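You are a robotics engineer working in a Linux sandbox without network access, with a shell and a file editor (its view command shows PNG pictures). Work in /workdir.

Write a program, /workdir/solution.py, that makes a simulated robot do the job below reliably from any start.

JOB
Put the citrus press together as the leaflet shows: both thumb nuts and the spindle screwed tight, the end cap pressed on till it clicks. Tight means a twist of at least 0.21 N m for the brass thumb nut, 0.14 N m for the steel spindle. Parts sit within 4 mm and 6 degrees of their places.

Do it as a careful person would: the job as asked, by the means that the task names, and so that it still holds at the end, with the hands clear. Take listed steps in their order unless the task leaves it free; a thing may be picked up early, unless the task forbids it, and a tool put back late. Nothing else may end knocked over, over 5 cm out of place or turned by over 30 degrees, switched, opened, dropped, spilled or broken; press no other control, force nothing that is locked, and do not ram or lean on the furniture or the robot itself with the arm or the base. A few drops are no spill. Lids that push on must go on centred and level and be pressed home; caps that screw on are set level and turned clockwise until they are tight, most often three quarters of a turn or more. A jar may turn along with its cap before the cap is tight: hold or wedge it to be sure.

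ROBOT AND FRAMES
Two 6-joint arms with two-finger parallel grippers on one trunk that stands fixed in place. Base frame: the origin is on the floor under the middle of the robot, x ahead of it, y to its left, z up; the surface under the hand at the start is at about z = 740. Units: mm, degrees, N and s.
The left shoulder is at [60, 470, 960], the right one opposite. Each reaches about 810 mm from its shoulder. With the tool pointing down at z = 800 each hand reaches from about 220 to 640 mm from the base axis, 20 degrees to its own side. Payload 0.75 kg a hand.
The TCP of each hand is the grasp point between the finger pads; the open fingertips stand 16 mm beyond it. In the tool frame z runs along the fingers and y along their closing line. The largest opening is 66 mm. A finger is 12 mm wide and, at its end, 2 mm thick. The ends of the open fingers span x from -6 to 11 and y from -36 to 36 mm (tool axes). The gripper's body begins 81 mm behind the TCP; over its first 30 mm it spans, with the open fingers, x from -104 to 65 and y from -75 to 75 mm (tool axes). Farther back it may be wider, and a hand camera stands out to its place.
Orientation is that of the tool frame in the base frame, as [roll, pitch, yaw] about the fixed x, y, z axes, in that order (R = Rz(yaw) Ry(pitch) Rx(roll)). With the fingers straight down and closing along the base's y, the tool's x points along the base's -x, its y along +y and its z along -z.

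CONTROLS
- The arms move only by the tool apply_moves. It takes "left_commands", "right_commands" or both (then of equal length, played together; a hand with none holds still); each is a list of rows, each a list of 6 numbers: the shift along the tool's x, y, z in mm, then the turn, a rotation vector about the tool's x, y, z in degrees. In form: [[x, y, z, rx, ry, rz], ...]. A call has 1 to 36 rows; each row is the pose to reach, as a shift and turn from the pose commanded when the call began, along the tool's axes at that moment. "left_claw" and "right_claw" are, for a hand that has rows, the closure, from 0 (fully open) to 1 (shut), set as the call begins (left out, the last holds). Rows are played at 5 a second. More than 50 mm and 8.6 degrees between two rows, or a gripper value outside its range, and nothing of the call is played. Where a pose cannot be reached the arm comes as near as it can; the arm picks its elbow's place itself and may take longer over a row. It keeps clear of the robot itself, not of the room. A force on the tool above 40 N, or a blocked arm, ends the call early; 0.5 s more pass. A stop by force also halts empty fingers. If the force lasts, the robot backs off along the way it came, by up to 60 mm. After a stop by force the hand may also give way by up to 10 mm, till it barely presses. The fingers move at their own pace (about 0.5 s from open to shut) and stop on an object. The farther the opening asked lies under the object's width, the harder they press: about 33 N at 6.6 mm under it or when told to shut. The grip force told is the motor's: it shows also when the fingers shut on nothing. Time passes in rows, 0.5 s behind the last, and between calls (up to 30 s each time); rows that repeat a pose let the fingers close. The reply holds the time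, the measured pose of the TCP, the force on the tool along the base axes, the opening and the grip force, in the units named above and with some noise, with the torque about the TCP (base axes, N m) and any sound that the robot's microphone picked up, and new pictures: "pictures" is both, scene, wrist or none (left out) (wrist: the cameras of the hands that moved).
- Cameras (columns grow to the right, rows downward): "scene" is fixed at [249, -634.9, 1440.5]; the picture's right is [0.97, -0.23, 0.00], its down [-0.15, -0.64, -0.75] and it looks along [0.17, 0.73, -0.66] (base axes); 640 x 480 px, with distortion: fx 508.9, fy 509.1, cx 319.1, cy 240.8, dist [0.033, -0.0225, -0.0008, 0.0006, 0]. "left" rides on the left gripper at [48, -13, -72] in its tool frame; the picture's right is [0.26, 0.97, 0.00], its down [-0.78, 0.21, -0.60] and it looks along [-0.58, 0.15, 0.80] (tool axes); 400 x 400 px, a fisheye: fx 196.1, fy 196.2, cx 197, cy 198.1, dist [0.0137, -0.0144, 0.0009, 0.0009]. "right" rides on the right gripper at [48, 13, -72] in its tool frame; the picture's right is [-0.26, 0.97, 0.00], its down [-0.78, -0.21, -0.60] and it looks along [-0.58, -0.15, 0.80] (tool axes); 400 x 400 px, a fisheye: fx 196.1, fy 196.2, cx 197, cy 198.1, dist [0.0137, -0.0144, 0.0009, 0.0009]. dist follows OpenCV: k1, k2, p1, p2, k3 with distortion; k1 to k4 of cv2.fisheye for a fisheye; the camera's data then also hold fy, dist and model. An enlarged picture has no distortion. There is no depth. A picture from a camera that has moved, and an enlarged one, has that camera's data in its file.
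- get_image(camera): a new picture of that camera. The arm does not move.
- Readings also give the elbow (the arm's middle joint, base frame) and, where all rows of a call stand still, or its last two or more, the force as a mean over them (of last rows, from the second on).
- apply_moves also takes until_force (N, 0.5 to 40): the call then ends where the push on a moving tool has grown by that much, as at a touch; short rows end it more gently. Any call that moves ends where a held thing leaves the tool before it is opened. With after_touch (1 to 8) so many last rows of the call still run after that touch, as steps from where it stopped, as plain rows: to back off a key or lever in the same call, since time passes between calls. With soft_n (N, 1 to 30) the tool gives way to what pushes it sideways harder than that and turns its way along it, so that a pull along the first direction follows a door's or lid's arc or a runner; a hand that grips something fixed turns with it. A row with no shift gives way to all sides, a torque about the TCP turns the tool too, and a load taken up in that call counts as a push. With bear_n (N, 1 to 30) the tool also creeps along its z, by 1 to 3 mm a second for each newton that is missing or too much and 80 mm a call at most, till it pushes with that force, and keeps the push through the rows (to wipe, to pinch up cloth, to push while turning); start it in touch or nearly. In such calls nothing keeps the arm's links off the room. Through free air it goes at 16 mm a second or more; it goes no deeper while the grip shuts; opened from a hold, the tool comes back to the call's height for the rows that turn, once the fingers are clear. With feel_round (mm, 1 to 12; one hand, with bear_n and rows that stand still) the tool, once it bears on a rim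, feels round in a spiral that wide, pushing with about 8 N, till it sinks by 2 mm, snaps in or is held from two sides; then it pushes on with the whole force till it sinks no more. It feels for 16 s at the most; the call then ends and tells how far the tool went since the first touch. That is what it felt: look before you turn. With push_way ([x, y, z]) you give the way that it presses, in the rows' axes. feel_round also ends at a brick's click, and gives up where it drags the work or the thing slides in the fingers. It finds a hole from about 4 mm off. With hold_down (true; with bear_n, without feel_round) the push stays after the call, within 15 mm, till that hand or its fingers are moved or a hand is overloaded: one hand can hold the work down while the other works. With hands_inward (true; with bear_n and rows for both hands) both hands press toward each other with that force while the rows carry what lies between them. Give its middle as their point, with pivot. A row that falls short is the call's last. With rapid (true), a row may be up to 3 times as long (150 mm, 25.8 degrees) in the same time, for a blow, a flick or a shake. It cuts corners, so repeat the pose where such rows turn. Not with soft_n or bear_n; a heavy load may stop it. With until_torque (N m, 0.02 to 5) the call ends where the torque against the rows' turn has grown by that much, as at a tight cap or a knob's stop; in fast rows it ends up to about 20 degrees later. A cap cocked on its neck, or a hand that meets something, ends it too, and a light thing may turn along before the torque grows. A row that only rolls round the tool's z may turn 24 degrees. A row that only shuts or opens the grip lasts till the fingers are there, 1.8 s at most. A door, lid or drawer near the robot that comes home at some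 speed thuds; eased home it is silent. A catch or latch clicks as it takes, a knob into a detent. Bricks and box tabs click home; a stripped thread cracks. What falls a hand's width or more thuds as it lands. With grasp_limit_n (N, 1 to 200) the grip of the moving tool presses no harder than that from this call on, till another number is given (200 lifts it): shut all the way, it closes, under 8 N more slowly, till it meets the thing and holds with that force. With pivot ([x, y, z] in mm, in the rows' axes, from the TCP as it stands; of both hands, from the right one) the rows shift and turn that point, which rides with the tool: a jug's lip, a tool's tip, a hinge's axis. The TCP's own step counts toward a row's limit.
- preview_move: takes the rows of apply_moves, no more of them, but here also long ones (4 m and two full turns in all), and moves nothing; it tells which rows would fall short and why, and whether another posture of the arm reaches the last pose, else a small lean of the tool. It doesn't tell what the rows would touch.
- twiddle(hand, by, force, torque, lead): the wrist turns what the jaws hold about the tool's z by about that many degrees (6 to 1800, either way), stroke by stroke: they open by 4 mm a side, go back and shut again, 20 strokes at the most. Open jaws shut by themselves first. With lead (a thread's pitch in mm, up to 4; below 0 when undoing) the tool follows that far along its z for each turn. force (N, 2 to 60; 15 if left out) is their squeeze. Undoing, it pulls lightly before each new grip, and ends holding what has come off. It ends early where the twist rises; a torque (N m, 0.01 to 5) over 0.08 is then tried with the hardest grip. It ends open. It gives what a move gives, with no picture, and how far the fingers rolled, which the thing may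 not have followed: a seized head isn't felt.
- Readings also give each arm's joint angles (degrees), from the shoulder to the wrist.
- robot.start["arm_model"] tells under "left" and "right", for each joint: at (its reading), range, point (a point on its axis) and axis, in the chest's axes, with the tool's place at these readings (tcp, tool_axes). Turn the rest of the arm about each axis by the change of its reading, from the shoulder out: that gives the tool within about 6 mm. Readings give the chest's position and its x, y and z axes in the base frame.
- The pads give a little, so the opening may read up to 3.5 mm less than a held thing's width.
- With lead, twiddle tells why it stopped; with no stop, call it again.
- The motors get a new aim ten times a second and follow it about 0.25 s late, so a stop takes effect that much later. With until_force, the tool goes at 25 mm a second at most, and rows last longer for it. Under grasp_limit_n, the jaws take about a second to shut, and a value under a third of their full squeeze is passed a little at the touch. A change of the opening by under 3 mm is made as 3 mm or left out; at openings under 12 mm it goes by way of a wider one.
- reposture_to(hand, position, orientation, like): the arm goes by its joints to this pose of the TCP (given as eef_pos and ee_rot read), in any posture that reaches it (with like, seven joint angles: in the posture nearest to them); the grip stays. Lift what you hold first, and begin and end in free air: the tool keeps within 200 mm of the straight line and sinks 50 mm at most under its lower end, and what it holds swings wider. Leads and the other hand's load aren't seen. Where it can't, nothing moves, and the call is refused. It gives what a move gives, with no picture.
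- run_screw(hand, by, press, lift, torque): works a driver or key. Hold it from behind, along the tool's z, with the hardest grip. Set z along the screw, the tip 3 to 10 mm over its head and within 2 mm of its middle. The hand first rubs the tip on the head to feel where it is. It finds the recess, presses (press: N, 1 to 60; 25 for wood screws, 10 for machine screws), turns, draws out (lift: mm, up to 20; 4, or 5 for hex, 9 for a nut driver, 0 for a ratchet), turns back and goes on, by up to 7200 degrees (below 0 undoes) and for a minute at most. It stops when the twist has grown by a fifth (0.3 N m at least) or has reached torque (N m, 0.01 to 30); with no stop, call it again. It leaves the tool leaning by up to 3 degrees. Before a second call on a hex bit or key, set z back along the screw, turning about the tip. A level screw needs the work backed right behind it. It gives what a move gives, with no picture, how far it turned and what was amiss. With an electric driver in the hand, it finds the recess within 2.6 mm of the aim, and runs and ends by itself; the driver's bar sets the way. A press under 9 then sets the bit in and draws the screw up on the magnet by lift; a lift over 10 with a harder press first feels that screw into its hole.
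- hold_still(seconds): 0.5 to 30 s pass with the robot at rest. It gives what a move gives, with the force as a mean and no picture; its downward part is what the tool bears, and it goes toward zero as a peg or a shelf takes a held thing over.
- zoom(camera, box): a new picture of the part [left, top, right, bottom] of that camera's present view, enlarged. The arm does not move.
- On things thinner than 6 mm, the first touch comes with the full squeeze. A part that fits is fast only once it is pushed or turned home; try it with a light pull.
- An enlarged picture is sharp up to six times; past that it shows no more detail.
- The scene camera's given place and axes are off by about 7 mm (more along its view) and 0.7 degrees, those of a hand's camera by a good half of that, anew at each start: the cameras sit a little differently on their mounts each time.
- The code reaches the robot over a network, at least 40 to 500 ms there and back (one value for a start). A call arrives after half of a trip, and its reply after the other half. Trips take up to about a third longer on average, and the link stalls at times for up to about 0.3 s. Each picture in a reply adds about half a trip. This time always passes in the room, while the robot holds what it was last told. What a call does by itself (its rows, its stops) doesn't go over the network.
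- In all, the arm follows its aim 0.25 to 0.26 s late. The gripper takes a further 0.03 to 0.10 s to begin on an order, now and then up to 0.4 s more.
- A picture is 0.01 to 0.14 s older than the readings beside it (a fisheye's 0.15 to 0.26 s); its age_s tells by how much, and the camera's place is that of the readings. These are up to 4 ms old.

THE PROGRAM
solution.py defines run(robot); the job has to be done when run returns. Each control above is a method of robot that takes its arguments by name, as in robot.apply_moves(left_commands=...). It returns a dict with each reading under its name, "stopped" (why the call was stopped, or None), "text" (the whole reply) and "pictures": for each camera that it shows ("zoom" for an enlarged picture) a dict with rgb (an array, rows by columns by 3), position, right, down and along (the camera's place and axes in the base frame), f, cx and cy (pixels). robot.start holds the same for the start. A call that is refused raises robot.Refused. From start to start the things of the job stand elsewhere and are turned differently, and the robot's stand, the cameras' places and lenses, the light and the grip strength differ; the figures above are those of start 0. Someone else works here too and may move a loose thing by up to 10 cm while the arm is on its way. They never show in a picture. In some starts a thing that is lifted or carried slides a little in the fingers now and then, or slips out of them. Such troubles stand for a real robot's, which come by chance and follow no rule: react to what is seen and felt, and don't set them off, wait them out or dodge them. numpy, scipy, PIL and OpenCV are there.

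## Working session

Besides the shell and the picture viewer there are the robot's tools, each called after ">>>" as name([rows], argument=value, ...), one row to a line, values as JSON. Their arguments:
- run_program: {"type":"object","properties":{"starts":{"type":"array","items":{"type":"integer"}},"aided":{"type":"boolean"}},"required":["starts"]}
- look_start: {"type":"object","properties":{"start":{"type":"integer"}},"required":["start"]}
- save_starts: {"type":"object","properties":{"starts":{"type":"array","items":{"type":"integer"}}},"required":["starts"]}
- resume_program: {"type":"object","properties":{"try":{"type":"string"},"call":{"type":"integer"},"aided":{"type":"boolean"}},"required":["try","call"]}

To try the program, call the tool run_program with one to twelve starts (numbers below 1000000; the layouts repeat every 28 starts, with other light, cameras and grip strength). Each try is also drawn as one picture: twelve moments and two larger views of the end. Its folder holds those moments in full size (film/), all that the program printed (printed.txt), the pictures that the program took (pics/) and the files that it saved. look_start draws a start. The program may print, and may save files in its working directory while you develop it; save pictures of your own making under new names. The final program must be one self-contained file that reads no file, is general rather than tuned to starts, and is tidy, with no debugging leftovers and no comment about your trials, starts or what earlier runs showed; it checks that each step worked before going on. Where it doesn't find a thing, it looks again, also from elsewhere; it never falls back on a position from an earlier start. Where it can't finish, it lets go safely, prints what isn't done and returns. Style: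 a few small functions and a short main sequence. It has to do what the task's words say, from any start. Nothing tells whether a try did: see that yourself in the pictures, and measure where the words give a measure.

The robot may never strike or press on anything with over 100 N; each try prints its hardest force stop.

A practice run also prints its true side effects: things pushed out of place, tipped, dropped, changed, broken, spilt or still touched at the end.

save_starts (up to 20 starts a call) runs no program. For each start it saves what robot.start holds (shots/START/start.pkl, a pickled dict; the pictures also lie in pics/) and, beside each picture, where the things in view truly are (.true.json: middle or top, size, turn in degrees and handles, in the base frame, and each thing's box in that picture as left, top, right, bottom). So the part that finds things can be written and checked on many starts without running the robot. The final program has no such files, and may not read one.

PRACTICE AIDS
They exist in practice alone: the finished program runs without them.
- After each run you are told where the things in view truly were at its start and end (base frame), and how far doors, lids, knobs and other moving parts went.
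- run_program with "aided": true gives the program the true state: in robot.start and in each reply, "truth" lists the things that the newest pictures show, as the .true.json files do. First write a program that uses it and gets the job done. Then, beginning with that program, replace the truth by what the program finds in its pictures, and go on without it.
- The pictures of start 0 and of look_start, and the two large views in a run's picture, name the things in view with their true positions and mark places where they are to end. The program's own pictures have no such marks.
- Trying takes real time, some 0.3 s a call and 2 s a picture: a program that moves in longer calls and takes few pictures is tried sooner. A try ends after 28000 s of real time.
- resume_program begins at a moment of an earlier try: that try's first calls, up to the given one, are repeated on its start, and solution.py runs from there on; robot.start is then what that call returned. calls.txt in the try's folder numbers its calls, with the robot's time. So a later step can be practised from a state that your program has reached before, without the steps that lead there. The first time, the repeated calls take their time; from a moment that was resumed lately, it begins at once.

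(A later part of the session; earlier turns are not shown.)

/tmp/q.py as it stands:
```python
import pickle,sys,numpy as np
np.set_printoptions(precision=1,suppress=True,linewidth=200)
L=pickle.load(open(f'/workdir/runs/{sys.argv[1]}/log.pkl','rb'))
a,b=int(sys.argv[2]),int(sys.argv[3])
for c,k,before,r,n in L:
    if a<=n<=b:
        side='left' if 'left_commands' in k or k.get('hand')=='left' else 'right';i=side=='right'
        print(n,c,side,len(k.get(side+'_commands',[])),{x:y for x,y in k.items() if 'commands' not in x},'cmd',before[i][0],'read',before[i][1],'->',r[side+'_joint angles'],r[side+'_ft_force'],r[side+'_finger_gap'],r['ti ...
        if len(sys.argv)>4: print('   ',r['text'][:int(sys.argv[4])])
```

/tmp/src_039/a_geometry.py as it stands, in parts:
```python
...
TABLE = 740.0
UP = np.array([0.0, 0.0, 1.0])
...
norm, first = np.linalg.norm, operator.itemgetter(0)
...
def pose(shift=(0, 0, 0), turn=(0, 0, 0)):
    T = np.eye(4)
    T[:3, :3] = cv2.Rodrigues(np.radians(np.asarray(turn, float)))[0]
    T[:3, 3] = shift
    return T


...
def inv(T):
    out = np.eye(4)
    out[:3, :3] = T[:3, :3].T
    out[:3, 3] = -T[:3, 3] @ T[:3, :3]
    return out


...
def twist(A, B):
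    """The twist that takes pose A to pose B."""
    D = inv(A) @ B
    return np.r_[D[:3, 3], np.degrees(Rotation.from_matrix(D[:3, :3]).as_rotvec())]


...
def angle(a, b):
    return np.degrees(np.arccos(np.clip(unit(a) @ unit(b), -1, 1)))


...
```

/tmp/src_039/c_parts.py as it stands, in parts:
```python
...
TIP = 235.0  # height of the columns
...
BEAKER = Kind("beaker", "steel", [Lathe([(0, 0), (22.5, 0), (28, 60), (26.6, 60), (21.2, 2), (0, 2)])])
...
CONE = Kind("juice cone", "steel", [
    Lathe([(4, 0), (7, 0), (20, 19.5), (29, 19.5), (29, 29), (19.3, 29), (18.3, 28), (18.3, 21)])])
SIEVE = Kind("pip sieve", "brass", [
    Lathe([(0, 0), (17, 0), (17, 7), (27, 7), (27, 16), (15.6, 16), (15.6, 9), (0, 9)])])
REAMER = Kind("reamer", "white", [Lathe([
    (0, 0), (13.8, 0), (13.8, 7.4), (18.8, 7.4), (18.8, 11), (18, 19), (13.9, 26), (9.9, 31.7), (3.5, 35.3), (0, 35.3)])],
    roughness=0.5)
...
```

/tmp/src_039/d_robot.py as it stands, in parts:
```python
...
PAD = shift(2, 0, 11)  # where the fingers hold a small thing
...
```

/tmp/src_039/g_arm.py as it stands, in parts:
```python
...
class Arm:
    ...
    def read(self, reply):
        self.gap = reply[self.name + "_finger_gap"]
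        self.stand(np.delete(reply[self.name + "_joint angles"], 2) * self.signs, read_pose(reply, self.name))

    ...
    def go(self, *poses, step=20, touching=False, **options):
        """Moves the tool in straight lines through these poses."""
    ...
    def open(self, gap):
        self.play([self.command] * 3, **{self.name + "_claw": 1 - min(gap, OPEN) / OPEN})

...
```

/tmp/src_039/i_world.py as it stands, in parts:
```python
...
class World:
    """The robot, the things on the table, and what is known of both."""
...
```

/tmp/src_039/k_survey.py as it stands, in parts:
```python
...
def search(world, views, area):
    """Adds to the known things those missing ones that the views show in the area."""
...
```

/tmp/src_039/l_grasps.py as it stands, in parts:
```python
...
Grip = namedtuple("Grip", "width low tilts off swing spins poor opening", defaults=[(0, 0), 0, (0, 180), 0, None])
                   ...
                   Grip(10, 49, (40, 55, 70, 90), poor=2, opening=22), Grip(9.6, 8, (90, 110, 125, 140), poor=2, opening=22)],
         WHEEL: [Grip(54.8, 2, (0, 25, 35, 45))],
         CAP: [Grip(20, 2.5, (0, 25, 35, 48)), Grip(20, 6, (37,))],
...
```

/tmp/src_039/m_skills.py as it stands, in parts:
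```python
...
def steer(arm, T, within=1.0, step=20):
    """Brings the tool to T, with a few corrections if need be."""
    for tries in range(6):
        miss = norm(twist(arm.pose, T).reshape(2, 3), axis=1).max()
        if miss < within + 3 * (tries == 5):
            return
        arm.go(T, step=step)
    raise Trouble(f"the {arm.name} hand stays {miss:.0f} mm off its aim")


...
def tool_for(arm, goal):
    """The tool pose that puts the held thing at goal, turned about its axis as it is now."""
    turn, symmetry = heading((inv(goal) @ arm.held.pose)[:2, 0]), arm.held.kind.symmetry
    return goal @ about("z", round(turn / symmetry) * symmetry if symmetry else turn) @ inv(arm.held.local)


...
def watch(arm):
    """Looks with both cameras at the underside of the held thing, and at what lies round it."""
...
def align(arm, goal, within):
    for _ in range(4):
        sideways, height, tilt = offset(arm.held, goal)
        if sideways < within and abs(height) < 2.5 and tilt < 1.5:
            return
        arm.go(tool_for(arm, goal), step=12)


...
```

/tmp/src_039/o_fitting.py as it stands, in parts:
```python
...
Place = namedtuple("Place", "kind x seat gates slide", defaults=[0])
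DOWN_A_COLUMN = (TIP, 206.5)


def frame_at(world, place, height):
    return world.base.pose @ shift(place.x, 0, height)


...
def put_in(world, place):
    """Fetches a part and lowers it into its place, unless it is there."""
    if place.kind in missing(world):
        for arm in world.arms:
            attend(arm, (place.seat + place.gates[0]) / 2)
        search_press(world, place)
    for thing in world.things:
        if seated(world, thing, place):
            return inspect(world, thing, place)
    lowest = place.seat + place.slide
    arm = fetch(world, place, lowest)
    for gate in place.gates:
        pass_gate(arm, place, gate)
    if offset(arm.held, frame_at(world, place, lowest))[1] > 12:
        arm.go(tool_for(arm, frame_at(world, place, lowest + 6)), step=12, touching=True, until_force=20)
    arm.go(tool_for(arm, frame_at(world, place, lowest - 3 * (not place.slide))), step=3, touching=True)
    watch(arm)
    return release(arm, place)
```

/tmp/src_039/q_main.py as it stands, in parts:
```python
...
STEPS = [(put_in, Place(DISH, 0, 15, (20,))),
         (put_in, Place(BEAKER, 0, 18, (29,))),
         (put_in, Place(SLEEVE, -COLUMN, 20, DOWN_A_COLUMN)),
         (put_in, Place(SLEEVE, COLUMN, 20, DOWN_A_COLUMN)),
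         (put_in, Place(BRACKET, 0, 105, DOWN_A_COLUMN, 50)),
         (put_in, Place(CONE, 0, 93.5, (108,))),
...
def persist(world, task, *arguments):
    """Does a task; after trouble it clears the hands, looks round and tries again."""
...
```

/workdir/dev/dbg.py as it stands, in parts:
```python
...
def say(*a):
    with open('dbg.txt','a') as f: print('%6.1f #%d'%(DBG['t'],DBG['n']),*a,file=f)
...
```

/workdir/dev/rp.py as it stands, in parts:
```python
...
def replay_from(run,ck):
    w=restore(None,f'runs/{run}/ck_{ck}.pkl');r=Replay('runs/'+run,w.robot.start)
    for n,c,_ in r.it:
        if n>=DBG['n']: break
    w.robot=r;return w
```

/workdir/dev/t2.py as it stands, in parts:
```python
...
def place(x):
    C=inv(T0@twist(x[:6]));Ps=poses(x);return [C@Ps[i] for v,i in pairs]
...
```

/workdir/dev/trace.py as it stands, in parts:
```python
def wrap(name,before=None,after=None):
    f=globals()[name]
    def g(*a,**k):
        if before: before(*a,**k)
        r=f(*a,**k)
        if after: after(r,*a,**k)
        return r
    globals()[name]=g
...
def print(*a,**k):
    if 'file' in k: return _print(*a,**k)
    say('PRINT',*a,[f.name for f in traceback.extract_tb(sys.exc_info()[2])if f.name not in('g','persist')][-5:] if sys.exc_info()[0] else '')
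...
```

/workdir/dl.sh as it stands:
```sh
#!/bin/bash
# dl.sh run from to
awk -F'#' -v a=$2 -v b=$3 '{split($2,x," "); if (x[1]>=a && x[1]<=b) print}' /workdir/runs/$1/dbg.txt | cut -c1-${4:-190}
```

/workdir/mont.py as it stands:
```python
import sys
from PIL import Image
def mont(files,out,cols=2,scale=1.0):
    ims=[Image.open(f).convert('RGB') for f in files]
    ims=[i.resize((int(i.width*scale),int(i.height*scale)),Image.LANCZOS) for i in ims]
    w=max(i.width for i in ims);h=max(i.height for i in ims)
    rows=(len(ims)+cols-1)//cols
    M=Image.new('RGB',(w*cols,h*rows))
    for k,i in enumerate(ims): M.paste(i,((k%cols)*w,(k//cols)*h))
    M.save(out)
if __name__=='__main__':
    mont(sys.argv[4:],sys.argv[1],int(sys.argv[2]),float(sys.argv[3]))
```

```bash
cd /workdir; d=runs/040_start59; python3 mont.py v/m.jpg 4 0.9 $d/v1838.jpg $d/v1841.jpg $d/v1842.jpg $d/v1843.jpg $d/v1844.jpg $d/v1845.jpg $d/v1846.jpg; python3 /tmp/q.py 040_start59 1834 1848 300
```

```text
1834 apply_moves left 2 {} cmd [-23.1  46.1  80.8   8.   28.9 -16. ] read [-23.   46.5  81.1   7.7  29.9 -15.5] -> [23.0, 46.5, 0.0, 80.9, -7.9, 29.4, 16.0] [-1.2, 1.2, -0.9] 65.8 2610.5
    time_s: 2610.5
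left_eef_pos: [595.7, 257.1, 758.2]
left_ee_rot: [-179.9, 23.8, 166.9]
left_ft_force: [-1.2, 1.2, -0.9]
left_ft_torque: [0.0, 0.01, 0.01]
left_finger_gap: 65.8
left_grasp_force: 0.0
left_joint angles: [23.0, 46.5, 0.0, 80.9, -7.9, 29.4, 16.0]
left_elbow: [298.2, 368.9, 1123.1]
right_e
1835 apply_moves left 4 {'grasp_limit_n': 200, 'left_claw': 1} cmd [-23.1  45.   80.3   8.   28.7 -16. ] read [-23.   46.5  80.9   7.9  29.3 -16. ] -> [23.0, 46.5, 0.0, 80.8, -7.5, 29.4, 15.4] [-1.6, 1.3, -0.4] 54.2 2612.1
    time_s: 2612.1
left_eef_pos: [595.8, 256.5, 758.8]
left_ee_rot: [-179.8, 23.8, 166.8]
left_ft_force: [-1.6, 1.3, -0.4]
left_mean force: [-0.8, 0.41, 0.11]
left_ft_torque: [0.08, 0.04, 0.04]
left_finger_gap: 54.2
left_grasp_force: 22.8
left_joint angles: [23.0, 46.5, 0.0, 80.8, -7.5, 29.4, 15.4]
left
1836 apply_moves left 4 {} cmd [-23.1  45.   80.3   8.   28.7 -16. ] read [-23.   46.5  80.8   7.6  29.4 -15.6] -> [23.0, 44.7, 0.0, 81.0, -7.0, 31.2, 15.2] [5.4, -2.9, -3.0] 54.2 2613.6
    time_s: 2613.6
left_eef_pos: [595.1, 256.6, 773.2]
left_ee_rot: [-179.6, 23.6, 167.1]
left_ft_force: [5.4, -2.9, -3.0]
left_ft_torque: [-0.02, -0.09, -0.03]
left_finger_gap: 54.2
left_grasp_force: 22.9
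left_joint angles: [23.0, 44.7, 0.0, 81.0, -7.0, 31.2, 15.2]
left_elbow: [293.0, 371.0, 1130.9]
ri
1837 apply_moves left 5 {} cmd [-23.1  42.5  81.    6.8  31.1 -15. ] read [-23.   44.7  81.    7.   31.2 -15.3] -> [23.0, 36.9, 0.0, 79.5, -5.3, 40.3, 13.0] [-0.4, -1.0, -2.8] 54.2 2615.3
    time_s: 2615.3
left_eef_pos: [594.6, 255.7, 848.0]
left_ee_rot: [-179.5, 23.7, 166.7]
left_ft_force: [-0.4, -1.0, -2.8]
left_ft_torque: [-0.04, -0.13, -0.02]
left_finger_gap: 54.2
left_grasp_force: 22.8
left_joint angles: [23.0, 36.9, 0.0, 79.5, -5.3, 40.3, 13.0]
left_elbow: [269.1, 381.0, 1163.9]
r
1839 apply_moves left 20 {} cmd [-23.   34.6  78.5   5.5  40.5 -13.1] read [-23.   36.8  79.6   5.3  40.3 -13. ] -> [52.6, 12.5, 0.0, 83.0, -13.9, 65.3, 35.7] [-1.6, 1.7, -0.9] 53.8 2620.3
    time_s: 2620.3
left_eef_pos: [390.9, 108.6, 1028.0]
left_ee_rot: [179.4, 23.4, 159.3]
left_ft_force: [-1.6, 1.7, -0.9]
left_ft_torque: [-0.05, -0.08, 0.01]
left_finger_gap: 53.8
left_grasp_force: 21.8
left_joint angles: [52.6, 12.5, 0.0, 83.0, -13.9, 65.3, 35.7]
left_elbow: [135.1, 372.1, 1240.1]
ri
1840 reposture_to left 0 {'hand': 'left', 'position': [392.1052569806089, 106.94706708476457, 1033.15704999423], 'orientation': [179.78039557564676, 24.247965217380695, 159.27824083671803], 'like': [52.68751836916885, 12.26903406692427, 0.0, 82.55856935325001, -14.086904747277538, 65.04640859282581, 35.70681721357922]} cmd [-52.7  12.3  82.6  14.1  65.  -35.7] read [-52.6  12.5  83.   13.9  65.3 -35.8] -> [52.6, 12.6, 0.0, 83.0, -13.9, 65.3, 35.7] [-1.4, 1.2, -1.4] 53.8 2621.2
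    time_s: 2621.2
left_eef_pos: [390.9, 108.6, 1027.0]
left_ee_rot: [179.4, 23.3, 159.3]
left_ft_force: [-1.4, 1.2, -1.4]
left_ft_torque: [0.02, -0.05, -0.01]
left_finger_gap: 53.8
left_grasp_force: 22.5
left_joint angles: [52.6, 12.6, 0.0, 83.0, -13.9, 65.3, 35.7]
left_elbow: [135.1, 372.1, 1240.1]
ri
1847 apply_moves left 22 {} cmd [-52.7  12.3  82.6  14.1  65.  -35.7] read [-52.6  12.8  83.   14.   65.3 -35.8] -> [52.6, 12.6, 0.0, 83.0, -13.9, 65.1, 35.7] [1.6, -1.4, -0.2] 0.0 2627.6
    time_s: 2627.6
left_eef_pos: [391.4, 108.0, 1027.6]
left_ee_rot: [179.5, 23.6, 159.3]
left_ft_force: [1.6, -1.4, -0.2]
left_ft_torque: [-0.09, -0.02, -0.01]
left_finger_gap: 0.0
left_grasp_force: 17.7
left_joint angles: [52.6, 12.6, 0.0, 83.0, -13.9, 65.1, 35.7]
left_elbow: [135.1, 372.1, 1240.1]
ri
1848 apply_moves left 3 {'left_claw': np.float64(0.0)} cmd [-52.6  12.6  83.   14.   65.  -35.8] read [-52.6  12.6  83.   14.   65.  -35.8] -> [52.6, 12.6, 0.0, 82.9, -13.9, 65.4, 35.7] [-1.7, 1.9, -1.5] 65.9 2629.2
    time_s: 2629.2
left_eef_pos: [390.9, 108.6, 1027.5]
left_ee_rot: [179.4, 23.3, 159.3]
left_ft_force: [-1.7, 1.9, -1.5]
left_mean force: [-1.09, 1.48, -1.14]
left_ft_torque: [-0.12, -0.05, 0.01]
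left_finger_gap: 65.9
left_grasp_force: 0.1
left_joint angles: [52.6, 12.6, 0.0, 82.9, -13.9, 65.4, 35.7]
```

View /workdir/v/m.jpg

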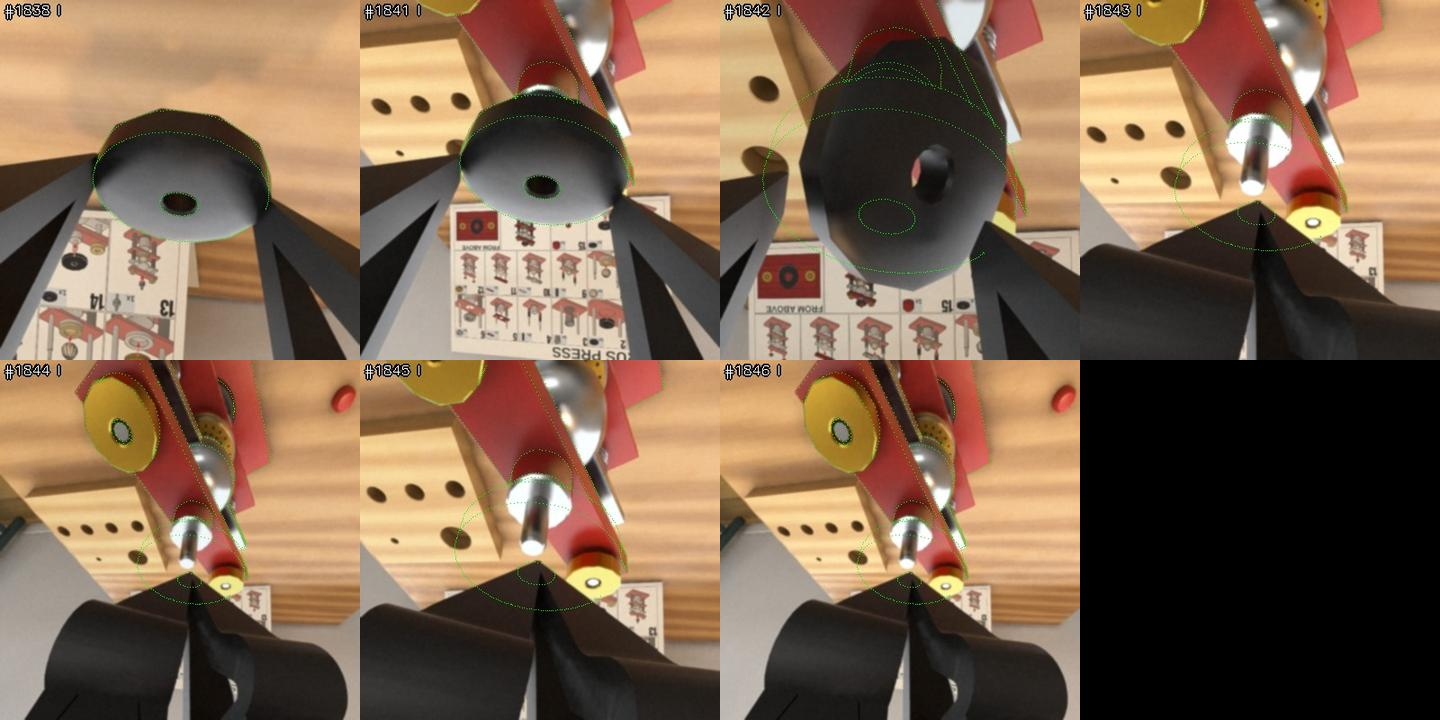

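```bash
cd /workdir; cat dev/rp.py; cat dev/lib.py | head -60; grep -h "left the tool" runs/03[0-9]*/dbg.txt runs/040*/dbg.txt | grep STOPPED | wc -l; for d in runs/03[3-9]* runs/040*; do python3 - "$d" <<'E'
import sys,re
d=sys.argv[1]
try: L=open(d+'/dbg.txt').read().split('\n')
except: sys.exit()
last=None
for l in L:
    if ' PICK ' in l: last=l; t0=None
    if 'held gap' in l: held=l
    if 'PRINT' in l and ('left the tool' in l or 'in the fingers' in l):
        print(d[5:],re.sub(r'\[.*\] tilt','tilt',last)[:60],'|',l[:16],re.search(r'row \d+|not in the|turned in',l)[0],l[l.rfind('['):][:40])
E
done
```

```text
exec(open('/workdir/dev/lib.py').read());exec(open('/workdir/dev/replay.py').read())
def replay_from(run,ck):
    w=restore(None,f'runs/{run}/ck_{ck}.pkl');r=Replay('runs/'+run,w.robot.start)
    for n,c,_ in r.it:
        if n>=DBG['n']: break
    w.robot=r;return w
import glob,pickle,time,sys,os
exec(''.join(open(f).read() for f in sorted(glob.glob('/workdir/src/[a-y]_*.py'))))
exec(open('/workdir/dev/show.py').read())
np.set_printoptions(precision=2,suppress=True,linewidth=200)
class Fake:
    def __init__(s,start): s.start=start
NAMES={'press base':BASE,'black drip dish':DISH,'juice beaker':BEAKER,'wide red bracket':BRACKET,'juice cone':CONE,'brass pip sieve':SIEVE,'ribbed reamer':REAMER,'black sleeve':SLEEVE,'return spring':SPRING,'domed press plate':PLATE,'narrow red bridge':BRIDGE,'black handwheel':WHEEL,'brass thumb nut':NUT,'steel spindle':SPINDLE}
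def truth(s):
    import json
    T={}
    for c in ['scene','left','right']:
        for t in json.load(open(f'/workdir/shots/{s%28}/pics/000_{c}.true.json'))['things']: T[(t['name'],tuple(t['centre']))]=t
    return [(NAMES[t['name']],shift(*t['centre'][:2],t['foot_top_z'][0])@about('z',t['yaw'])) for t in T.values() if t['name'] in NAMES]
exec(open('/workdir/dev/dbg.py').read().split('import types')[1].split('def show_things')[0].split('def checkpoint')[0]+'class Kept'+open('/workdir/dev/dbg.py').read().split('class Kept')[1].split('def show_things')[0]);DBG={}
55
033_start13  804.8 #535 PICK bracket left tilt 35 cost 6.0 |  830.5 #549 PRIN row 15 ['travel', 'fly', 'follow', 'follow', 'p
033_start13 2021.4 #1337 PICK thumb nut left tilt 25 cost 2.9 | 2240.4 #1457 PRI row 3 ['screw_on', 'run_down', 'roll']
033_start14 1467.3 #898 PICK thumb nut right tilt 48 cost 6.4 | 1491.0 #913 PRIN row 4 ['go', 'go', 'follow', 'follow', 'play']
033_start20  192.4 #145 PICK thumb nut left tilt 0 cost 1.6 |  228.0 #160 PRIN row 5 ['go', 'go', 'follow', 'follow', 'play']
033_start20 1408.8 #840 PICK pip sieve right tilt 45 cost 5.1 | 1428.6 #853 PRIN row 10 ['travel', 'fly', 'follow', 'follow', 'p
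033_start22  874.8 #563 PICK bracket left tilt 10 cost 3.4 |  906.1 #580 PRIN row 8 ['travel', 'fly', 'follow', 'follow', 'p
033_start22 1824.9 #1177 PICK press plate left tilt 0 cost 2.7 | 1892.3 #1224 PRI row 7 ['go', 'go', 'follow', 'follow', 'play']
033_start22 2194.2 #1440 PICK thumb nut left tilt 0 cost 1.9 | 2218.6 #1452 PRI row 5 ['go', 'go', 'follow', 'follow', 'play']
033_start23  835.8 #465 PICK drip dish left tilt 45 cost 7.3 |  872.3 #484 PRIN row 15 ['go', 'go', 'follow', 'follow', 'play']
035_start13  122.3 #117 PICK press plate left tilt 0 cost 3.2 |  164.5 #131 PRIN row 5 ['go', 'go', 'follow', 'follow', 'play']
035_start14  335.8 #301 PICK thumb nut left tilt 48 cost 3.9 |  382.5 #312 PRIN row 4 ['go', 'go', 'follow', 'follow', 'play']
035_start14  452.9 #398 PICK thumb nut left tilt 48 cost 6.1 |  512.5 #412 PRIN row 9 ['travel', 'fly', 'follow', 'follow', 'p
036_start14 2822.3 #1865 PICK handwheel left tilt 25 cost 3.1 | 2845.3 #1877 PRI row 5 ['go', 'go', 'follow', 'follow', 'play']
036_start20 1227.1 #829 PICK bridge left tilt 0 cost 1.9 | 1242.6 #840 PRIN row 1 ['go', 'go', 'follow', 'follow', 'play']
036_start24  239.4 #171 PICK thumb nut left tilt 0 cost 2.3 |  256.4 #180 PRIN row 4 ['go', 'go', 'follow', 'follow', 'play']
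036_start29 1202.3 #927 PICK press plate left tilt 0 cost 2.4 | 1217.1 #937 PRIN row 3 ['go', 'go', 'follow', 'follow', 'play']
037_start14 1142.7 #660 PICK bracket left tilt 10 cost 3.2 | 1166.3 #674 PRIN row 5 ['go', 'go', 'follow', 'follow', 'play']
037_start24 1054.7 #593 PICK drip dish left tilt 45 cost 5.7 | 1091.4 #613 PRIN row 19 ['go', 'go', 'follow', 'follow', 'play']
037_start25 2457.2 #1527 PICK press plate left tilt 0 cost 2.4 | 2547.2 #1604 PRI row 6 ['go', 'go', 'follow', 'follow', 'play']
037_start27 1902.4 #1264 PICK press plate left tilt 25 cost 4.8 | 2040.2 #1367 PRI row 4 ['go', 'go', 'follow', 'follow', 'play']
037_start27 2141.9 #1466 PICK bridge left tilt 0 cost 2.0 | 2517.5 #1654 PRI row 6 ['go', 'go', 'follow', 'follow', 'play']
037_start29  875.7 #680 PICK bracket left tilt 10 cost 3.4 | 1324.3 #918 PRIN not in the ['put_in', 'pass_gate', 'pass_gate', 'wa
038_start35  302.9 #220 PICK bracket left tilt 25 cost 6.5 |  324.6 #231 PRIN row 5 ['go', 'go', 'follow', 'follow', 'play']
038_start36 1161.7 #790 PICK press plate left tilt 0 cost 2.6 | 1186.0 #805 PRIN row 5 ['go', 'go', 'follow', 'follow', 'play']
038_start40  918.4 #644 PICK juice cone right tilt 0 cost 1.7 |  959.1 #658 PRIN row 7 ['travel', 'fly', 'follow', 'follow', 'p
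038_start40 1562.7 #1071 PICK press plate left tilt 0 cost 2.6 | 1584.2 #1083 PRI row 5 ['go', 'go', 'follow', 'follow', 'play']
040_start47  162.7 #142 PICK thumb nut left tilt 0 cost 1.8 |  194.9 #152 PRIN row 5 ['go', 'go', 'follow', 'follow', 'play']
040_start59  908.8 #628 PICK bracket left tilt 10 cost 3.3 |  935.6 #642 PRIN row 20 ['travel', 'fly', 'follow', 'follow', 'p
040_start59 2593.1 #1823 PICK handwheel left tilt 25 cost 3.0 | 2621.2 #1844 PRI not in the ['put_in', 'fetch', 'watch']
040_start59 2593.1 #1823 PICK handwheel left tilt 25 cost 3.0 | 2627.6 #1847 PRI row 1 ['travel', 'fly', 'follow', 'follow', 'p
040_start60  235.8 #142 PICK bracket left tilt 0 cost 4.0 |  260.1 #155 PRIN row 5 ['travel', 'fly', 'follow', 'follow', 'p
040_start60 1341.0 #735 PICK juice cone left tilt 60 cost 6.6 | 1363.7 #745 PRIN row 4 ['go', 'go', 'follow', 'follow', 'play']
040_start67 1761.9 #1223 PICK bridge left tilt 35 cost 4.0 | 1777.0 #1234 PRI row 5 ['go', 'go', 'follow', 'follow', 'play']
```

```bash
cd /workdir; cat dev/replay.py; cat > /tmp/slide.py <<'E'
import sys
exec(open('/workdir/dev/rp.py').read())
run=sys.argv[1]
w=replay_from(run,'towed')
_ex=World.examine
ref={}
def ex(self,arm,c,r,tries=2):
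    out=_ex(self,arm,c,r,tries)
    for a in self.arms:
        t=a.held
        if t is not None and out.get(t) and a is arm:
            k=(id(t),id(a.hold),ref.get('n'))
            P=inv(t.local)@PAD   # pad in thing frame
            if k not in ref: ref[k]=t.local.copy();print('---',t.kind.name,a.name,a.hold.tilt,'gap',a.gap)
            else:
                D=t.local@inv(ref[k]); 
                d=twist(PAD,D@PAD)
                dz=a.pose[:3,:3]@d[:3]
                print('    slid world',dz.round(1),'rot tool',d[3:].round(1),'gap',a.gap,'z',round(t.pose[2,3]-TABLE))
    return out
World.examine=ex
_g=grasp
def grasp(*a):
    ref['n']=ref.get('n',0)+1;_g(*a)
try:
    for s in STEPS: persist(w,*s)
except Exception as e: print('END',repr(e)[:200])
E
timeout 550 python3 /tmp/slide.py 040_start59 > /tmp/slide59.txt 2>&1; awk '/^---/{print;n=0;next}{n++; if(n<=3)print}' /tmp/slide59.txt | head -120
```

```text
import json
def replies(run):
    "yields (n, control, reply or picture)"
    log=[l for l in pickle.load(open(f'{run}/log.pkl','rb'))];k=0;files=iter(sorted(glob.glob(f'{run}/pics/*_zoom.json'),key=lambda f:int(f.split('/')[-1].split('_')[0])))
    for line in open(f'{run}/calls.txt'):
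        n,_,_,c=line.split()[:4];n=int(n)
        if c=='zoom':
            f=next(files);p=json.load(open(f));p['rgb']=cv2.imread(f[:-4]+'png')[...,::-1];yield n,c,p
        elif k<len(log): yield n,c,log[k][3];k+=1
def views_of(run,w,upto=10**9):
    for n,c,r in replies(run):
        if n>upto: break
        if c=='zoom':
            a=min(w.arms,key=lambda a:norm((tool_at(a.side,a.reading)@a.given_mount)[:3,3]-r['position']))
            a.stand(a.reading,camera_pose(r)@inv(a.given_mount));v=View(r,a);v.n=n;yield a,v
        else:
            for a in w.arms: a.read(r)
class Replay:
    "plays back a run's replies whatever is asked"
    class Refused(Exception): pass
    def __init__(s,run,start=None):
        s.start=start or pickle.load(open(f'/workdir/shots/{int(run.split("start")[-1].split("_")[0])}/start.pkl','rb'));s.it=replies(run)
    def __getattr__(s,c):
        def f(**k):
            n,got,r=next(s.it)
            if got!=c: raise SystemExit(f'replay diverged at {n}: asked {c}, recorded {got}')
            return {'pictures':{'zoom':r}} if c=='zoom' else r
        return f
--- drip dish left 45 gap 55.2
    slid world [ 0.1 -0.5 -0.2] rot tool [ 0.  0. -0.] gap 55.2 z 258
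    slid world [ 0.1 -0.2 -0.1] rot tool [ 0.1  0.3 -0. ] gap 55.2 z 258
    slid world [-0.   0.3 -0. ] rot tool [-0.   0.6 -0.2] gap 55.2 z 26
--- beaker left 50 gap 53.1
    slid world [-0.1 -0.2 -0.5] rot tool [ 0.3  0.1 -0.3] gap 53.1 z 257
    slid world [-0.4  0.4  0.4] rot tool [ 0.9 -0.   0.2] gap 53.1 z 258
    slid world [-0.7  0.9  1.2] rot tool [ 0.9 -0.   0.2] gap 53.1 z 34
--- sleeve left 62 gap 20.6
    slid world [-0.3  0.6  0.5] rot tool [ 0.   0.2 -0.1] gap 20.6 z 261
    slid world [-0.   0.4  0.3] rot tool [-0.   0.2 -0.2] gap 20.6 z 261
    slid world [-0.4  0.7  0.3] rot tool [-0.  -0.4 -0.3] gap 20.6 z 241
--- sleeve right 62 gap 20.8
    slid world [-0.3 -1.1 -1.1] rot tool [ 0.2  0.5 -0.3] gap 20.6 z 258
    slid world [-0.5 -1.6 -0.7] rot tool [ 0.3  0.6 -0.3] gap 20.6 z 258
    slid world [-0.8 -2.4 -0.4] rot tool [ 0.3  0.8 -0.3] gap 20.6 z 241
--- bracket left 10 gap 57.4
Trouble: stopped in row 20 (left hand): the held thing left the tool; the commanded pose is now the measured one
--- juice cone left 60 gap 57.3
    slid world [ 0.4 -0.5  0. ] rot tool [-0.1 -0.   0.1] gap 57.3 z 258
    slid world [ 0.1 -0.2 -0. ] rot tool [-0.   0.1  0. ] gap 57.3 z 257
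    slid world [-0. -0. -0.] rot tool [-0.   0.1 -0. ] gap 57.3 z 114
--- pip sieve left 45 gap 52.2
    slid world [ 0. -0. -0.] rot tool [-0.   0.1  0. ] gap 52.2 z 258
    slid world [0. 0. 0.] rot tool [-0.   0.1  0. ] gap 52.2 z 258
    slid world [0. 0. 0.] rot tool [-0.   0.1  0. ] gap 52.2 z 129
--- reamer left 45 gap 35.5
    slid world [-0.1  0.2 -0.1] rot tool [-0.1  1.8 -0.3] gap 35.4 z 260
    slid world [-0.1  0.3 -0.2] rot tool [-0.8  2.9 -0.4] gap 35.4 z 260
    slid world [-0.4 -0.2 -0.6] rot tool [-8.3  0.  10.3] gap 35.4 z 138
--- spring right 35 gap 18.6
    slid world [-0.3 -0.2  0.2] rot tool [ 0.  -0.1 -0. ] gap 18.6 z 259
    slid world [-0.5 -0.6  0.5] rot tool [-0.2 -0.2  0.1] gap 18.6 z 259
    slid world [-1.4 -1.5  1.4] rot tool [-0.2 -0.7  0.1] gap 18.6 z 240
--- spring left 55 gap 18.7
    slid world [0.  0.1 0.1] rot tool [-0.5 -0.2  0.4] gap 18.7 z 251
    slid world [ 0.   0.2 -0.1] rot tool [-1.3 -0.2  1. ] gap 18.7 z 251
    slid world [ 0.   0.2 -0.4] rot tool [-1.3 -0.3  1. ] gap 18.7 z 248
--- press plate left 0 gap 55.4
    slid world [ 0.1 -0.2  0.4] rot tool [-0.2  0.1 -0.1] gap 55.4 z 261
    slid world [ 0.2 -0.2 -0.1] rot tool [-0.1 -0.2 -0.2] gap 55.4 z 261
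    slid world [ 0.1 -0.2  0.1] rot tool [-0.1 -0.2 -0.2] gap 55.4 z 261
--- bridge left 0 gap 29.8
    slid world [-0.2 -0.1 -0.1] rot tool [ 0.6 -0.1  0.2] gap 29.8 z 259
    slid world [ 0.3  0.3 -0.3] rot tool [ 0.  -0.1  0.2] gap 29.8 z 258
    slid world [ 0.1  0.2 -0.2] rot tool [ 0.1 -0.2  0.2] gap 29.8 z 259
--- thumb nut left 25 gap 28.6
    slid world [ 0.1 -0.1 -0. ] rot tool [-0.1 -0.1  0. ] gap 28.6 z 263
    slid world [ 0.2 -0.2 -0.1] rot tool [-0.1 -0.1 -0. ] gap 28.6 z 262
    slid world [ 0.  -0.1 -0. ] rot tool [-0.2 -0.1 -0.1] gap 28.6 z 243
--- thumb nut left 38 gap 29.0
    slid world [-0.4  0.3  0.2] rot tool [-0.   0.3  0. ] gap 29.0 z 264
    slid world [-0.4  0.3  0.2] rot tool [-0.   0.2  0. ] gap 29.0 z 264
    slid world [ 0.   0.1 -0. ] rot tool [-0.   0.2  0. ] gap 29.0 z 241
--- spindle left 40 gap 25.8
    slid world [-0.   0.1  0.7] rot tool [-0.4  1.4 -0.4] gap 25.8 z 262
    slid world [-0.2  0.   1. ] rot tool [ 0.2  0.7 -1. ] gap 25.8 z 262
    slid world [-0.1 -0.1  0.6] rot tool [-0.7  0.5  0.2] gap 25.8 z 228
--- handwheel left 25 gap 54.2
    slid world [-1.6  0.7 -5.3] rot tool [ 0.1  1.7 -0.1] gap 53.8 z 264
Trouble: the handwheel is not in the fingers as it was
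Trouble: stopped in row 1 (left hand): the held thing left the tool; the commanded pose is now the measured one
```

```bash
cd /workdir; cat > /tmp/offs.py <<'E'
import sys
exec(open('/workdir/dev/rp.py').read())
run=sys.argv[1]
w=replay_from(run,'towed')
def off(t,p): return (t.pose[:3,3]-frame_at(w,p,p.seat)[:3,3]).round(1)
_pg=pass_gate
def pass_gate(a,p,g):
    _pg(a,p,g)
    if g==p.gates[-1]: print(p.kind.name,a.name[0],a.hold.tilt,'gate',off(a.held,p),end=' ')
_r=release
def release(a,p):
    print('release',off(a.held,p),end=' ');return _r(a,p)
_s=seated
last={}
def seated(w_,t,p):
    r=_s(w_,t,p)
    if r: last['o']=off(t,p),round(angle(t.pose[:3,2],UP),1)
    return r
try:
    for s in STEPS[:8]:
        persist(w,*s);print('inspect',*last.get('o'),'base',w.base.pose[:2,3].round(1))
except BaseException as e: print('END',repr(e)[:200])
E
for r in 60 59 57 68; do (timeout 550 python3 /tmp/offs.py 040_start$r > /tmp/offs$r.txt 2>&1 &) ; done; sleep 100; tail -n 20 /tmp/offs60.txt /tmp/offs59.txt /tmp/offs57.txt /tmp/offs68.txt; nproc
```

```text
==> /tmp/offs60.txt <==

==> /tmp/offs59.txt <==

==> /tmp/offs57.txt <==

==> /tmp/offs68.txt <==
2
```

```bash
sleep 60; tail -n 20 /tmp/offs60.txt /tmp/offs59.txt /tmp/offs57.txt /tmp/offs68.txt; ps aux | grep offs | head -3
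```

```text
==> /tmp/offs60.txt <==

==> /tmp/offs59.txt <==

==> /tmp/offs57.txt <==

==> /tmp/offs68.txt <==
agent    16609  0.0  0.0   7696  3272 ?        S    09:21   0:00 timeout 550 python3 /tmp/offs.py 040_start60
agent    16611  0.0  0.0   7696  3256 ?        S    09:21   0:00 timeout 550 python3 /tmp/offs.py 040_start59
agent    16613  0.0  0.0   7696  3260 ?        S    09:21   0:00 timeout 550 python3 /tmp/offs.py 040_start57
```

```bash
sleep 120; tail -n 20 /tmp/offs60.txt /tmp/offs59.txt /tmp/offs57.txt /tmp/offs68.txt; ps aux | grep offs | wc -l; env | grep -i thread
```

```text
==> /tmp/offs60.txt <==
drip dish l 45 gate [-0.8 -0.7  1.1] release [-0.2 -1.7  1. ] inspect [ 0.9 -0.6 -0.3] 0.2 base [441.9 186.4]
beaker l 60 gate [-1.8  1.3  4. ] release [ 1.4 -0.3  1.6] inspect [ 0.8 -0.4  1. ] 0.2 base [441.9 186.5]
sleeve l 55 gate [ -0.5  -0.4 179.9] release [ 1.4 -0.4  0.3] inspect [ 0.7 -0.4  0.5] 0.2 base [442.  186.5]
sleeve r 62 gate [ -0.5  -0.4 179.1] release [ 0.3  0.6 -0. ] inspect [-0.1  1.   0.4] 0.2 base [442.  186.5]
bracket l 10 gate [-1.   0.6 94.1] release [-1.   0.2 48.5] inspect [-0.8  0.5  0.4] 0.1 base [442.  186.6]
Trouble: stopped in row 4 (left hand): the held thing left the tool; the commanded pose is now the measured one
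Trouble: the left hand stays 5 mm off its aim
juice cone l 60 gate [-1.2  0.9  7.4] release [1.  0.7 0.3] inspect [0.8 1.  0.2] 0.1 base [442.  186.6]
pip sieve l 0 gate [ 0.1 -0.1 -0.3] release [ 0.2 -0.2 -0.3] inspect [ 0.  -0.5 -0. ] 0.0 base [442.  186.6]
reamer l 45 gate [ 1.4 -0.4  1.4] release [ 2.7 -0.  -0.5] inspect [ 2.4 -0.5  0.1] 1.0 base [442.  186.6]

==> /tmp/offs59.txt <==
drip dish l 45 gate [1.7 0.1 0.3] release [ 1.7 -0.4  0.3] inspect [ 1.4  0.  -0.5] 0.1 base [387.3 108.5]
beaker l 50 gate [-0.3  1.   3.2] release [ 2.3 -1.3  1.2] inspect [ 2.  -1.1  0.9] 0.2 base [387.3 109.1]
sleeve l 62 gate [ -0.6   0.3 179.2] release [ 0.6 -0.9  1.1] inspect [ 0.4 -0.5  0.3] 0.2 base [387.6 108.9]
sleeve r 62 gate [ -0.1  -0.  179.7] release [ 7.1 -1.2  2.6] Trouble: the sleeve does not sit in its place
inspect [-0.1 -0.8  0.7] 0.1 base [396.5 102.3]
Trouble: stopped in row 20 (left hand): the held thing left the tool; the commanded pose is now the measured one
inspect [ 0.9 -0.5  0.6] 0.1 base [396.7 102.3]
juice cone l 60 gate [-0.4  1.4  6.1] release [ 0.1 -0.2 -0.1] inspect [ 0.2 -0.5  0.2] 0.1 base [396.7 102.3]
pip sieve l 45 gate [ 0.2 -0.  -0.1] release [ 0.4 -0.3 -0.2] inspect [ 0.5 -0.6 -0.1] 0.0 base [396.7 102.3]
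reamer l 45 gate [0.5 0.6 0.7] release [1.9 0.  0.7] inspect [1.7 0.7 0. ] 0.4 base [396.8 102.2]

==> /tmp/offs57.txt <==
drip dish l 45 gate [ 0.3 -0.6  0.6] release [ 1.2 -1.5  0.4] inspect [ 1.3 -0.6 -0.6] 0.2 base [408. 120.]
beaker l 60 gate [-0.4  0.3  7.4] release [ 2.9 -1.8  1.6] inspect [ 2.4 -1.6  0.5] 0.3 base [408.  120.2]
sleeve l 62 gate [  0.3   0.9 178.8] release [-0.4  1.   0.4] inspect [0.4 0.4 0.1] 0.1 base [408.2 119.4]
sleeve r 62 gate [  0.8   0.  179. ] release [-0.2  0.4  0.2] inspect [0.  0.9 0.1] 0.4 base [408.1 120.1]
bracket l 10 gate [ 0.9  0.4 93.1] release [ 0.9  0.4 48.3] inspect [0.5 0.5 0. ] 0.3 base [407.9 120.4]
Trouble: the juice cone is not where it was
juice cone l 45 gate [3.3 1.1 8.7] release [ 2.6 -0.6  4.3] inspect [ 0.8  0.7 -0.2] 0.2 base [408.  120.8]
pip sieve l 45 gate [ 1.  -0.3 -0.4] release [ 1.5 -0.6 -0.5] inspect [ 1.4 -0.4 -0.2] 0.2 base [407.9 120.9]
Trouble: the right hand stays 16 mm off its aim
END SystemExit('replay diverged at 667: asked apply_moves, recorded zoom')

==> /tmp/offs68.txt <==
drip dish l 45 gate [-0.7 -1.2  0.9] release [ 0.3 -1.5  0.5] inspect [ 0.6 -0.9 -0.6] 0.1 base [380.2  92. ]
beaker l 50 gate [-0.2 -0.1  2.6] release [ 1.9 -2.8  0.7] inspect [ 1.1 -2.2  0.6] 0.2 base [380.2  91.9]
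sleeve r 62 gate [ -0.4  -0.2 180.3] release [ 0.9 -0.1 -0.7] inspect [ 0.5 -0.6  0. ] 0.3 base [379.7  92.3]
sleeve l 55 gate [  0.3  -1.4 179.5] release [ 0.8 -1.5  1.1] inspect [ 0.7 -0.1  0.5] 0.0 base [379.6  92. ]
bracket l 10 gate [-0.2 -0.4 90. ] release [ 1.  -0.1 47.4] inspect [ 0.7 -0.4  0.1] 0.2 base [379.8  91.5]
juice cone l 0 gate [-0.4  1.6  6.7] release [-0.   0.3  1. ] inspect [0.3 1.6 0.4] 0.1 base [380.2  92.1]
pip sieve l 0 gate [-0.2  1.5  0.5] release [0.1 1.  0.4] inspect [0.1 1.2 0.1] 0.2 base [380.3  92.3]
reamer l 0 gate [-0.2  1.7  1.6] release [0.3 1.7 0.5] inspect [0.7 1.5 0.3] 1.8 base [380.3  92.4]
1
```

```bash
cd /workdir; ./dl.sh 040_start67 868 897 170; echo; ./dl.sh 040_start60 838 857 170; echo; ./dl.sh 040_start66 218 237 170
```

```text
1317.9 #868     go r by [  2.3  -1.6 -79.1] err [ 0.   1.2 -1.5] 0.30 F [-2. -4.  0.] 
1317.9 #869   look r r41 reamer 0.85 n113 s0.4
1319.1 #870     go r by [-0.7 -1.5 -4.6] err [-0.2  0.3 -0.6] 0.21 F [-2. -3.  0.] 
1320.5 #871     go r by [ 0.2 -0.3 -8.4] err [2.1 3.3 5.2] 0.92 F [-2. -4.  6.] T
1323.7 #873     go r by [ 0.  0. 25.] err [1.  0.5 1.2] 0.10 F [-0.  1. -3.] 
1325.3 #874     go r by [-5.  -1.6 66.7] err [-2.5  1.1  1.4] 0.11 F [ 3.  4. -2.] 
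1325.3 #875   look r r41 reamer 0.81 n141 s1.2
1336.8 #879     follow r 31 to [ 22. -21. 133.  79.  45.  81.] dq [-0.   0.  -0.1 -0.2 -0.1  0. ]
1337.6 #880 PICK reamer left [333. -42.] -> [464. 190. 865.] tilt 0 cost 3.6
1345.4 #881     follow l 30 to [-62.  56.  39.   0.  85.  -2.] dq [-0.1 -0.1  0.5 -0.2 -0.2  0.2]
1347.6 #884   look l r41 reamer 0.81 n137 s1.4
1349.2 #885     go l by [  1.3  -0.6 -53.2] err [-0.6  1.  -3.2] 0.25 F [-1.  2.  1.] 
1349.2 #886   look l r41 reamer 0.90 n140 s0.9
1350.4 #887     go l by [ 0.1 -1.6  3. ] err [-0.6  0.5 -2.2] 0.43 F [-1.  1. -1.] 
1351.4 #888     go l by [ 0.6 -0.5  2.2] err [-0.2 -0.4  2. ] 0.28 F [ 5. -9. -1.] 
1353.2 #889     go l by [  0.2   0.4 -38.3] err [-0.7  0.3 -2.8] 0.09 F [ 0. -1.  1.] 
1354.2 #890     go l by [ 0.7 -0.3  2.8] err [ 0.1 -1.   2. ] 0.31 F [-1. -1. -1.] 
1355.2 #891     go l by [-0.1  1.  -2. ] err [ 0.1 -0.8  1.5] 0.13 F [ 3. -6. -1.] 
1356.2 #892     go l by [-0.1  0.8 -1.5] err [-0.2  0.  -1.3] 0.21 F [ 5. -8. -2.] 
1357.2 #893     go l by [ 0.2 -0.   1.3] err [ 0.7 -2.1  5.1] 0.27 F [-2.  1. -2.] 
1358.2 #894     go l by [-0.7  2.1 -5.1] err [-0.9  1.3 -3.2] 0.11 F [ 2. -6. -2.] 
1358.2 #894 PRINT Trouble: the left hand stays 6 mm off its aim ['put_in', 'fetch', 'pick', 'approach', 'steer']
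1361.0 #896     go l by [ 0.  0. 15.] err [ 0.2 -0.4  0.5] 0.15 F [ 2. -2. -2.] 
1362.6 #897     go l by [ 1.  -1.7 77. ] err [0.3 0.7 1.3] 0.22 F [ 1. -1. -2.] 

1499.8 #838     follow l 46 to [-70.  61.  38.  12.  37. 163.] dq [-0.4  0.3 -0.9  0.4  0.8 -0.6]
1502.6 #841   look l r53 sieve 0.75 n153 s1.1; cone 0.91 n396 s1.0
1505.4 #842     go l by [  3.    2.5 -67.6] err [-1.8  2.6 -8.6] 0.96 F [-1.  4.  0.] 
1505.4 #843   look l r53 rack 0.90 n58 s0.4; sieve 0.76 n117 s0.9; cone 0.85 n341 s1.2
1508.0 #844     go l by [ 2.3 -3.2  9.1] err [ 1.2 -2.4  7.6] 0.99 F [ 0. -4. -2.] 
1509.5 #845     go l by [-1.2  2.4 -7.6] err [ 2.4  2.5 -5.3] 0.61 F [-0.  1.  2.] 
1510.9 #846     go l by [-2.4 -2.5  5.3] err [2.5 0.1 2. ] 0.40 F [ 2. -6. -3.] 
1512.3 #847     go l by [-2.5 -0.1 -2. ] err [ 2.4 -1.7  5.7] 0.67 F [-0.  4.  1.] 
1513.7 #848     go l by [-2.4  1.7 -5.7] err [ 0.5  2.1 -4. ] 0.43 F [-0.  1.  2.] 
1515.6 #849     go l by [ -0.5  -2.1 -16.6] err [ 0.2 -0.5  1.6] 0.19 F [-2.  5.  1.] 
1517.0 #850     go l by [-0.2  0.5 -1.6] err [-0.3 -0.8  1.1] 0.19 F [ 1. -4. -1.] 
1518.4 #851     go l by [ 0.3  0.8 -1.1] err [-0.8  2.9 -5.1] 0.78 F [  3. -10.  -3.] 
1519.8 #852     go l by [ 0.8 -2.9  5.1] err [ 0.1  0.6 -1.1] 0.24 F [ 1. -1. -3.] 
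1521.3 #853     go l by [-0.1 -0.6  1.1] err [ 0.7 -1.9  5. ] 0.42 F [ 1. -3. -1.] 
1522.8 #854     go l by [-0.7  1.9 -5. ] err [-0.7 -0.1  0.5] 0.31 F [-0.  2.  1.] 
1522.8 #854 PRINT Trouble: the left hand stays 5 mm off its aim ['put_in', 'fetch', 'pick', 'approach', 'steer']
1526.1 #856     go l by [ 0.  0. 15.] err [-0.3 -1.1  1.8] 0.33 F [ 2. -9. -4.] 
1528.0 #857     go l by [ 1.   1.1 70.8] err [-0.2 -0.9  1.7] 0.32 F [ 1. -2. -2.] 

 282.9 #218     follow l 17 to [-61.  10. 105. -97. -36.  80.] dq [ 0.1 -0.2  0.2 -0.1 -0.   0.1]
 284.9 #221   look l r165 base 0.87 n283 s1.1; dish 0.90 n51 s0.2; cone 0.94 n67 s0.4; nut 0.94 n35 s0.2; beaker 0.76 n101 s0.8
 286.5 #222     go l by [ -1.9  -0.1 -37.1] err [-0.2  0.2 -1.3] 0.31 F [-0.  1.  0.] 
 286.5 #223   look l r165 base 0.86 n272 s0.5; dish 0.86 n62 s0.5; cone 0.91 n55 s0.5; nut 0.94 n35 s0.3; beaker 0.76 n83 s0.9; sieve 1.00 n25 s0.3
 292.6 #224     follow l 24 to [-61.  38. 112. -54. -45.  26.] dq [-0.2 -0.  -0.1 -1.2  0.1  0.7]
 292.6 #224     go l by [  -0.5   -0.2 -184.1] err [-0.5  0.8 -0.3] 0.67 F [0. 3. 2.] 
 304.3 #235 PRINT Trouble: the left arm fell short ['go', 'follow', 'follow', 'play', 'act']
 306.9 #237     go l by [ 0.  0. 15.] err [-2.7  0.6  0. ] 0.42 F [ 3.  1. -7.] 
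```

```bash
cd /workdir; cat dev/ed.py; python3 - <<'E'
exec(open('dev/ed.py').read())
import re
def rep(f,a,b):
    s=open(f).read();assert s.count(a)==1,(f,a,s.count(a));open(f,'w').write(s.replace(a,b))
rep('src/m_skills.py','''    """Brings the tool to T, with a few corrections if need be."""
    for tries in range(6):
        miss = norm(twist(arm.pose, T).reshape(2, 3), axis=1).max()
        if miss < within + 3 * (tries == 5):
            return
''','''    """Brings the tool to T, with a few corrections if need be; the more it takes, the less exact it may be."""
    for slack in (0, 0, 0.3, 0.6, 1, 1.5, 2, 3):
        miss = norm(twist(arm.pose, T).reshape(2, 3), axis=1).max()
        if miss < within + slack:
            return
''')
rep('src/l_grasps.py','WHEEL: [Grip(54.8, 2, (0, 25, 35, 45))],','WHEEL: [Grip(54.8, 1, (0, 12)), Grip(54.8, 1, (25, 35, 45), (1, 0), poor=0.5)],')
rep('src/o_fitting.py','''DOWN_A_COLUMN = (TIP, 206.5)
''','''DOWN_A_COLUMN = (TIP, 206.5)
ROOMY = (BEAKER, CONE, SIEVE, REAMER)  # these have play in their seats, and a push would shove them aside
''')
rep('src/o_fitting.py','''    arm.go(tool_for(arm, frame_at(world, place, lowest - 3 * (not place.slide))), step=3, touching=True)
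    watch(arm)
''','''    push = 0 if place.slide or place.kind in ROOMY else 3
    arm.go(tool_for(arm, frame_at(world, place, lowest - push)), step=3, touching=True)
    watch(arm)
    if place.kind in ROOMY:
        align(arm, frame_at(world, place, lowest + 1), 1.2)
''')
E
cat >> dev/trace.py <<'E'
wrap('release',lambda a,p:p.kind in ROOMY and say(' RELEASE',p.kind.name,(a.held.pose[:3,3]-frame_at(a.world,p,p.seat)[:3,3]).round(1)))
E
./mk.sh dev/trace.py; cp -r src /tmp/src_041
```

```text
def sub(p,a,b,n=1):
    p='/workdir/src/'+p;s=open(p).read();assert a in s,(p,a);open(p,'w').write(s.replace(a,b) if n==0 else s.replace(a,b,n))
def cut(p,a,b,new):
    p='/workdir/src/'+p;s=open(p).read();i=s.index(a);j=s.index(b,i) if b else len(s);open(p,'w').write(s[:i]+new+s[j:])
2403 solution.py
```

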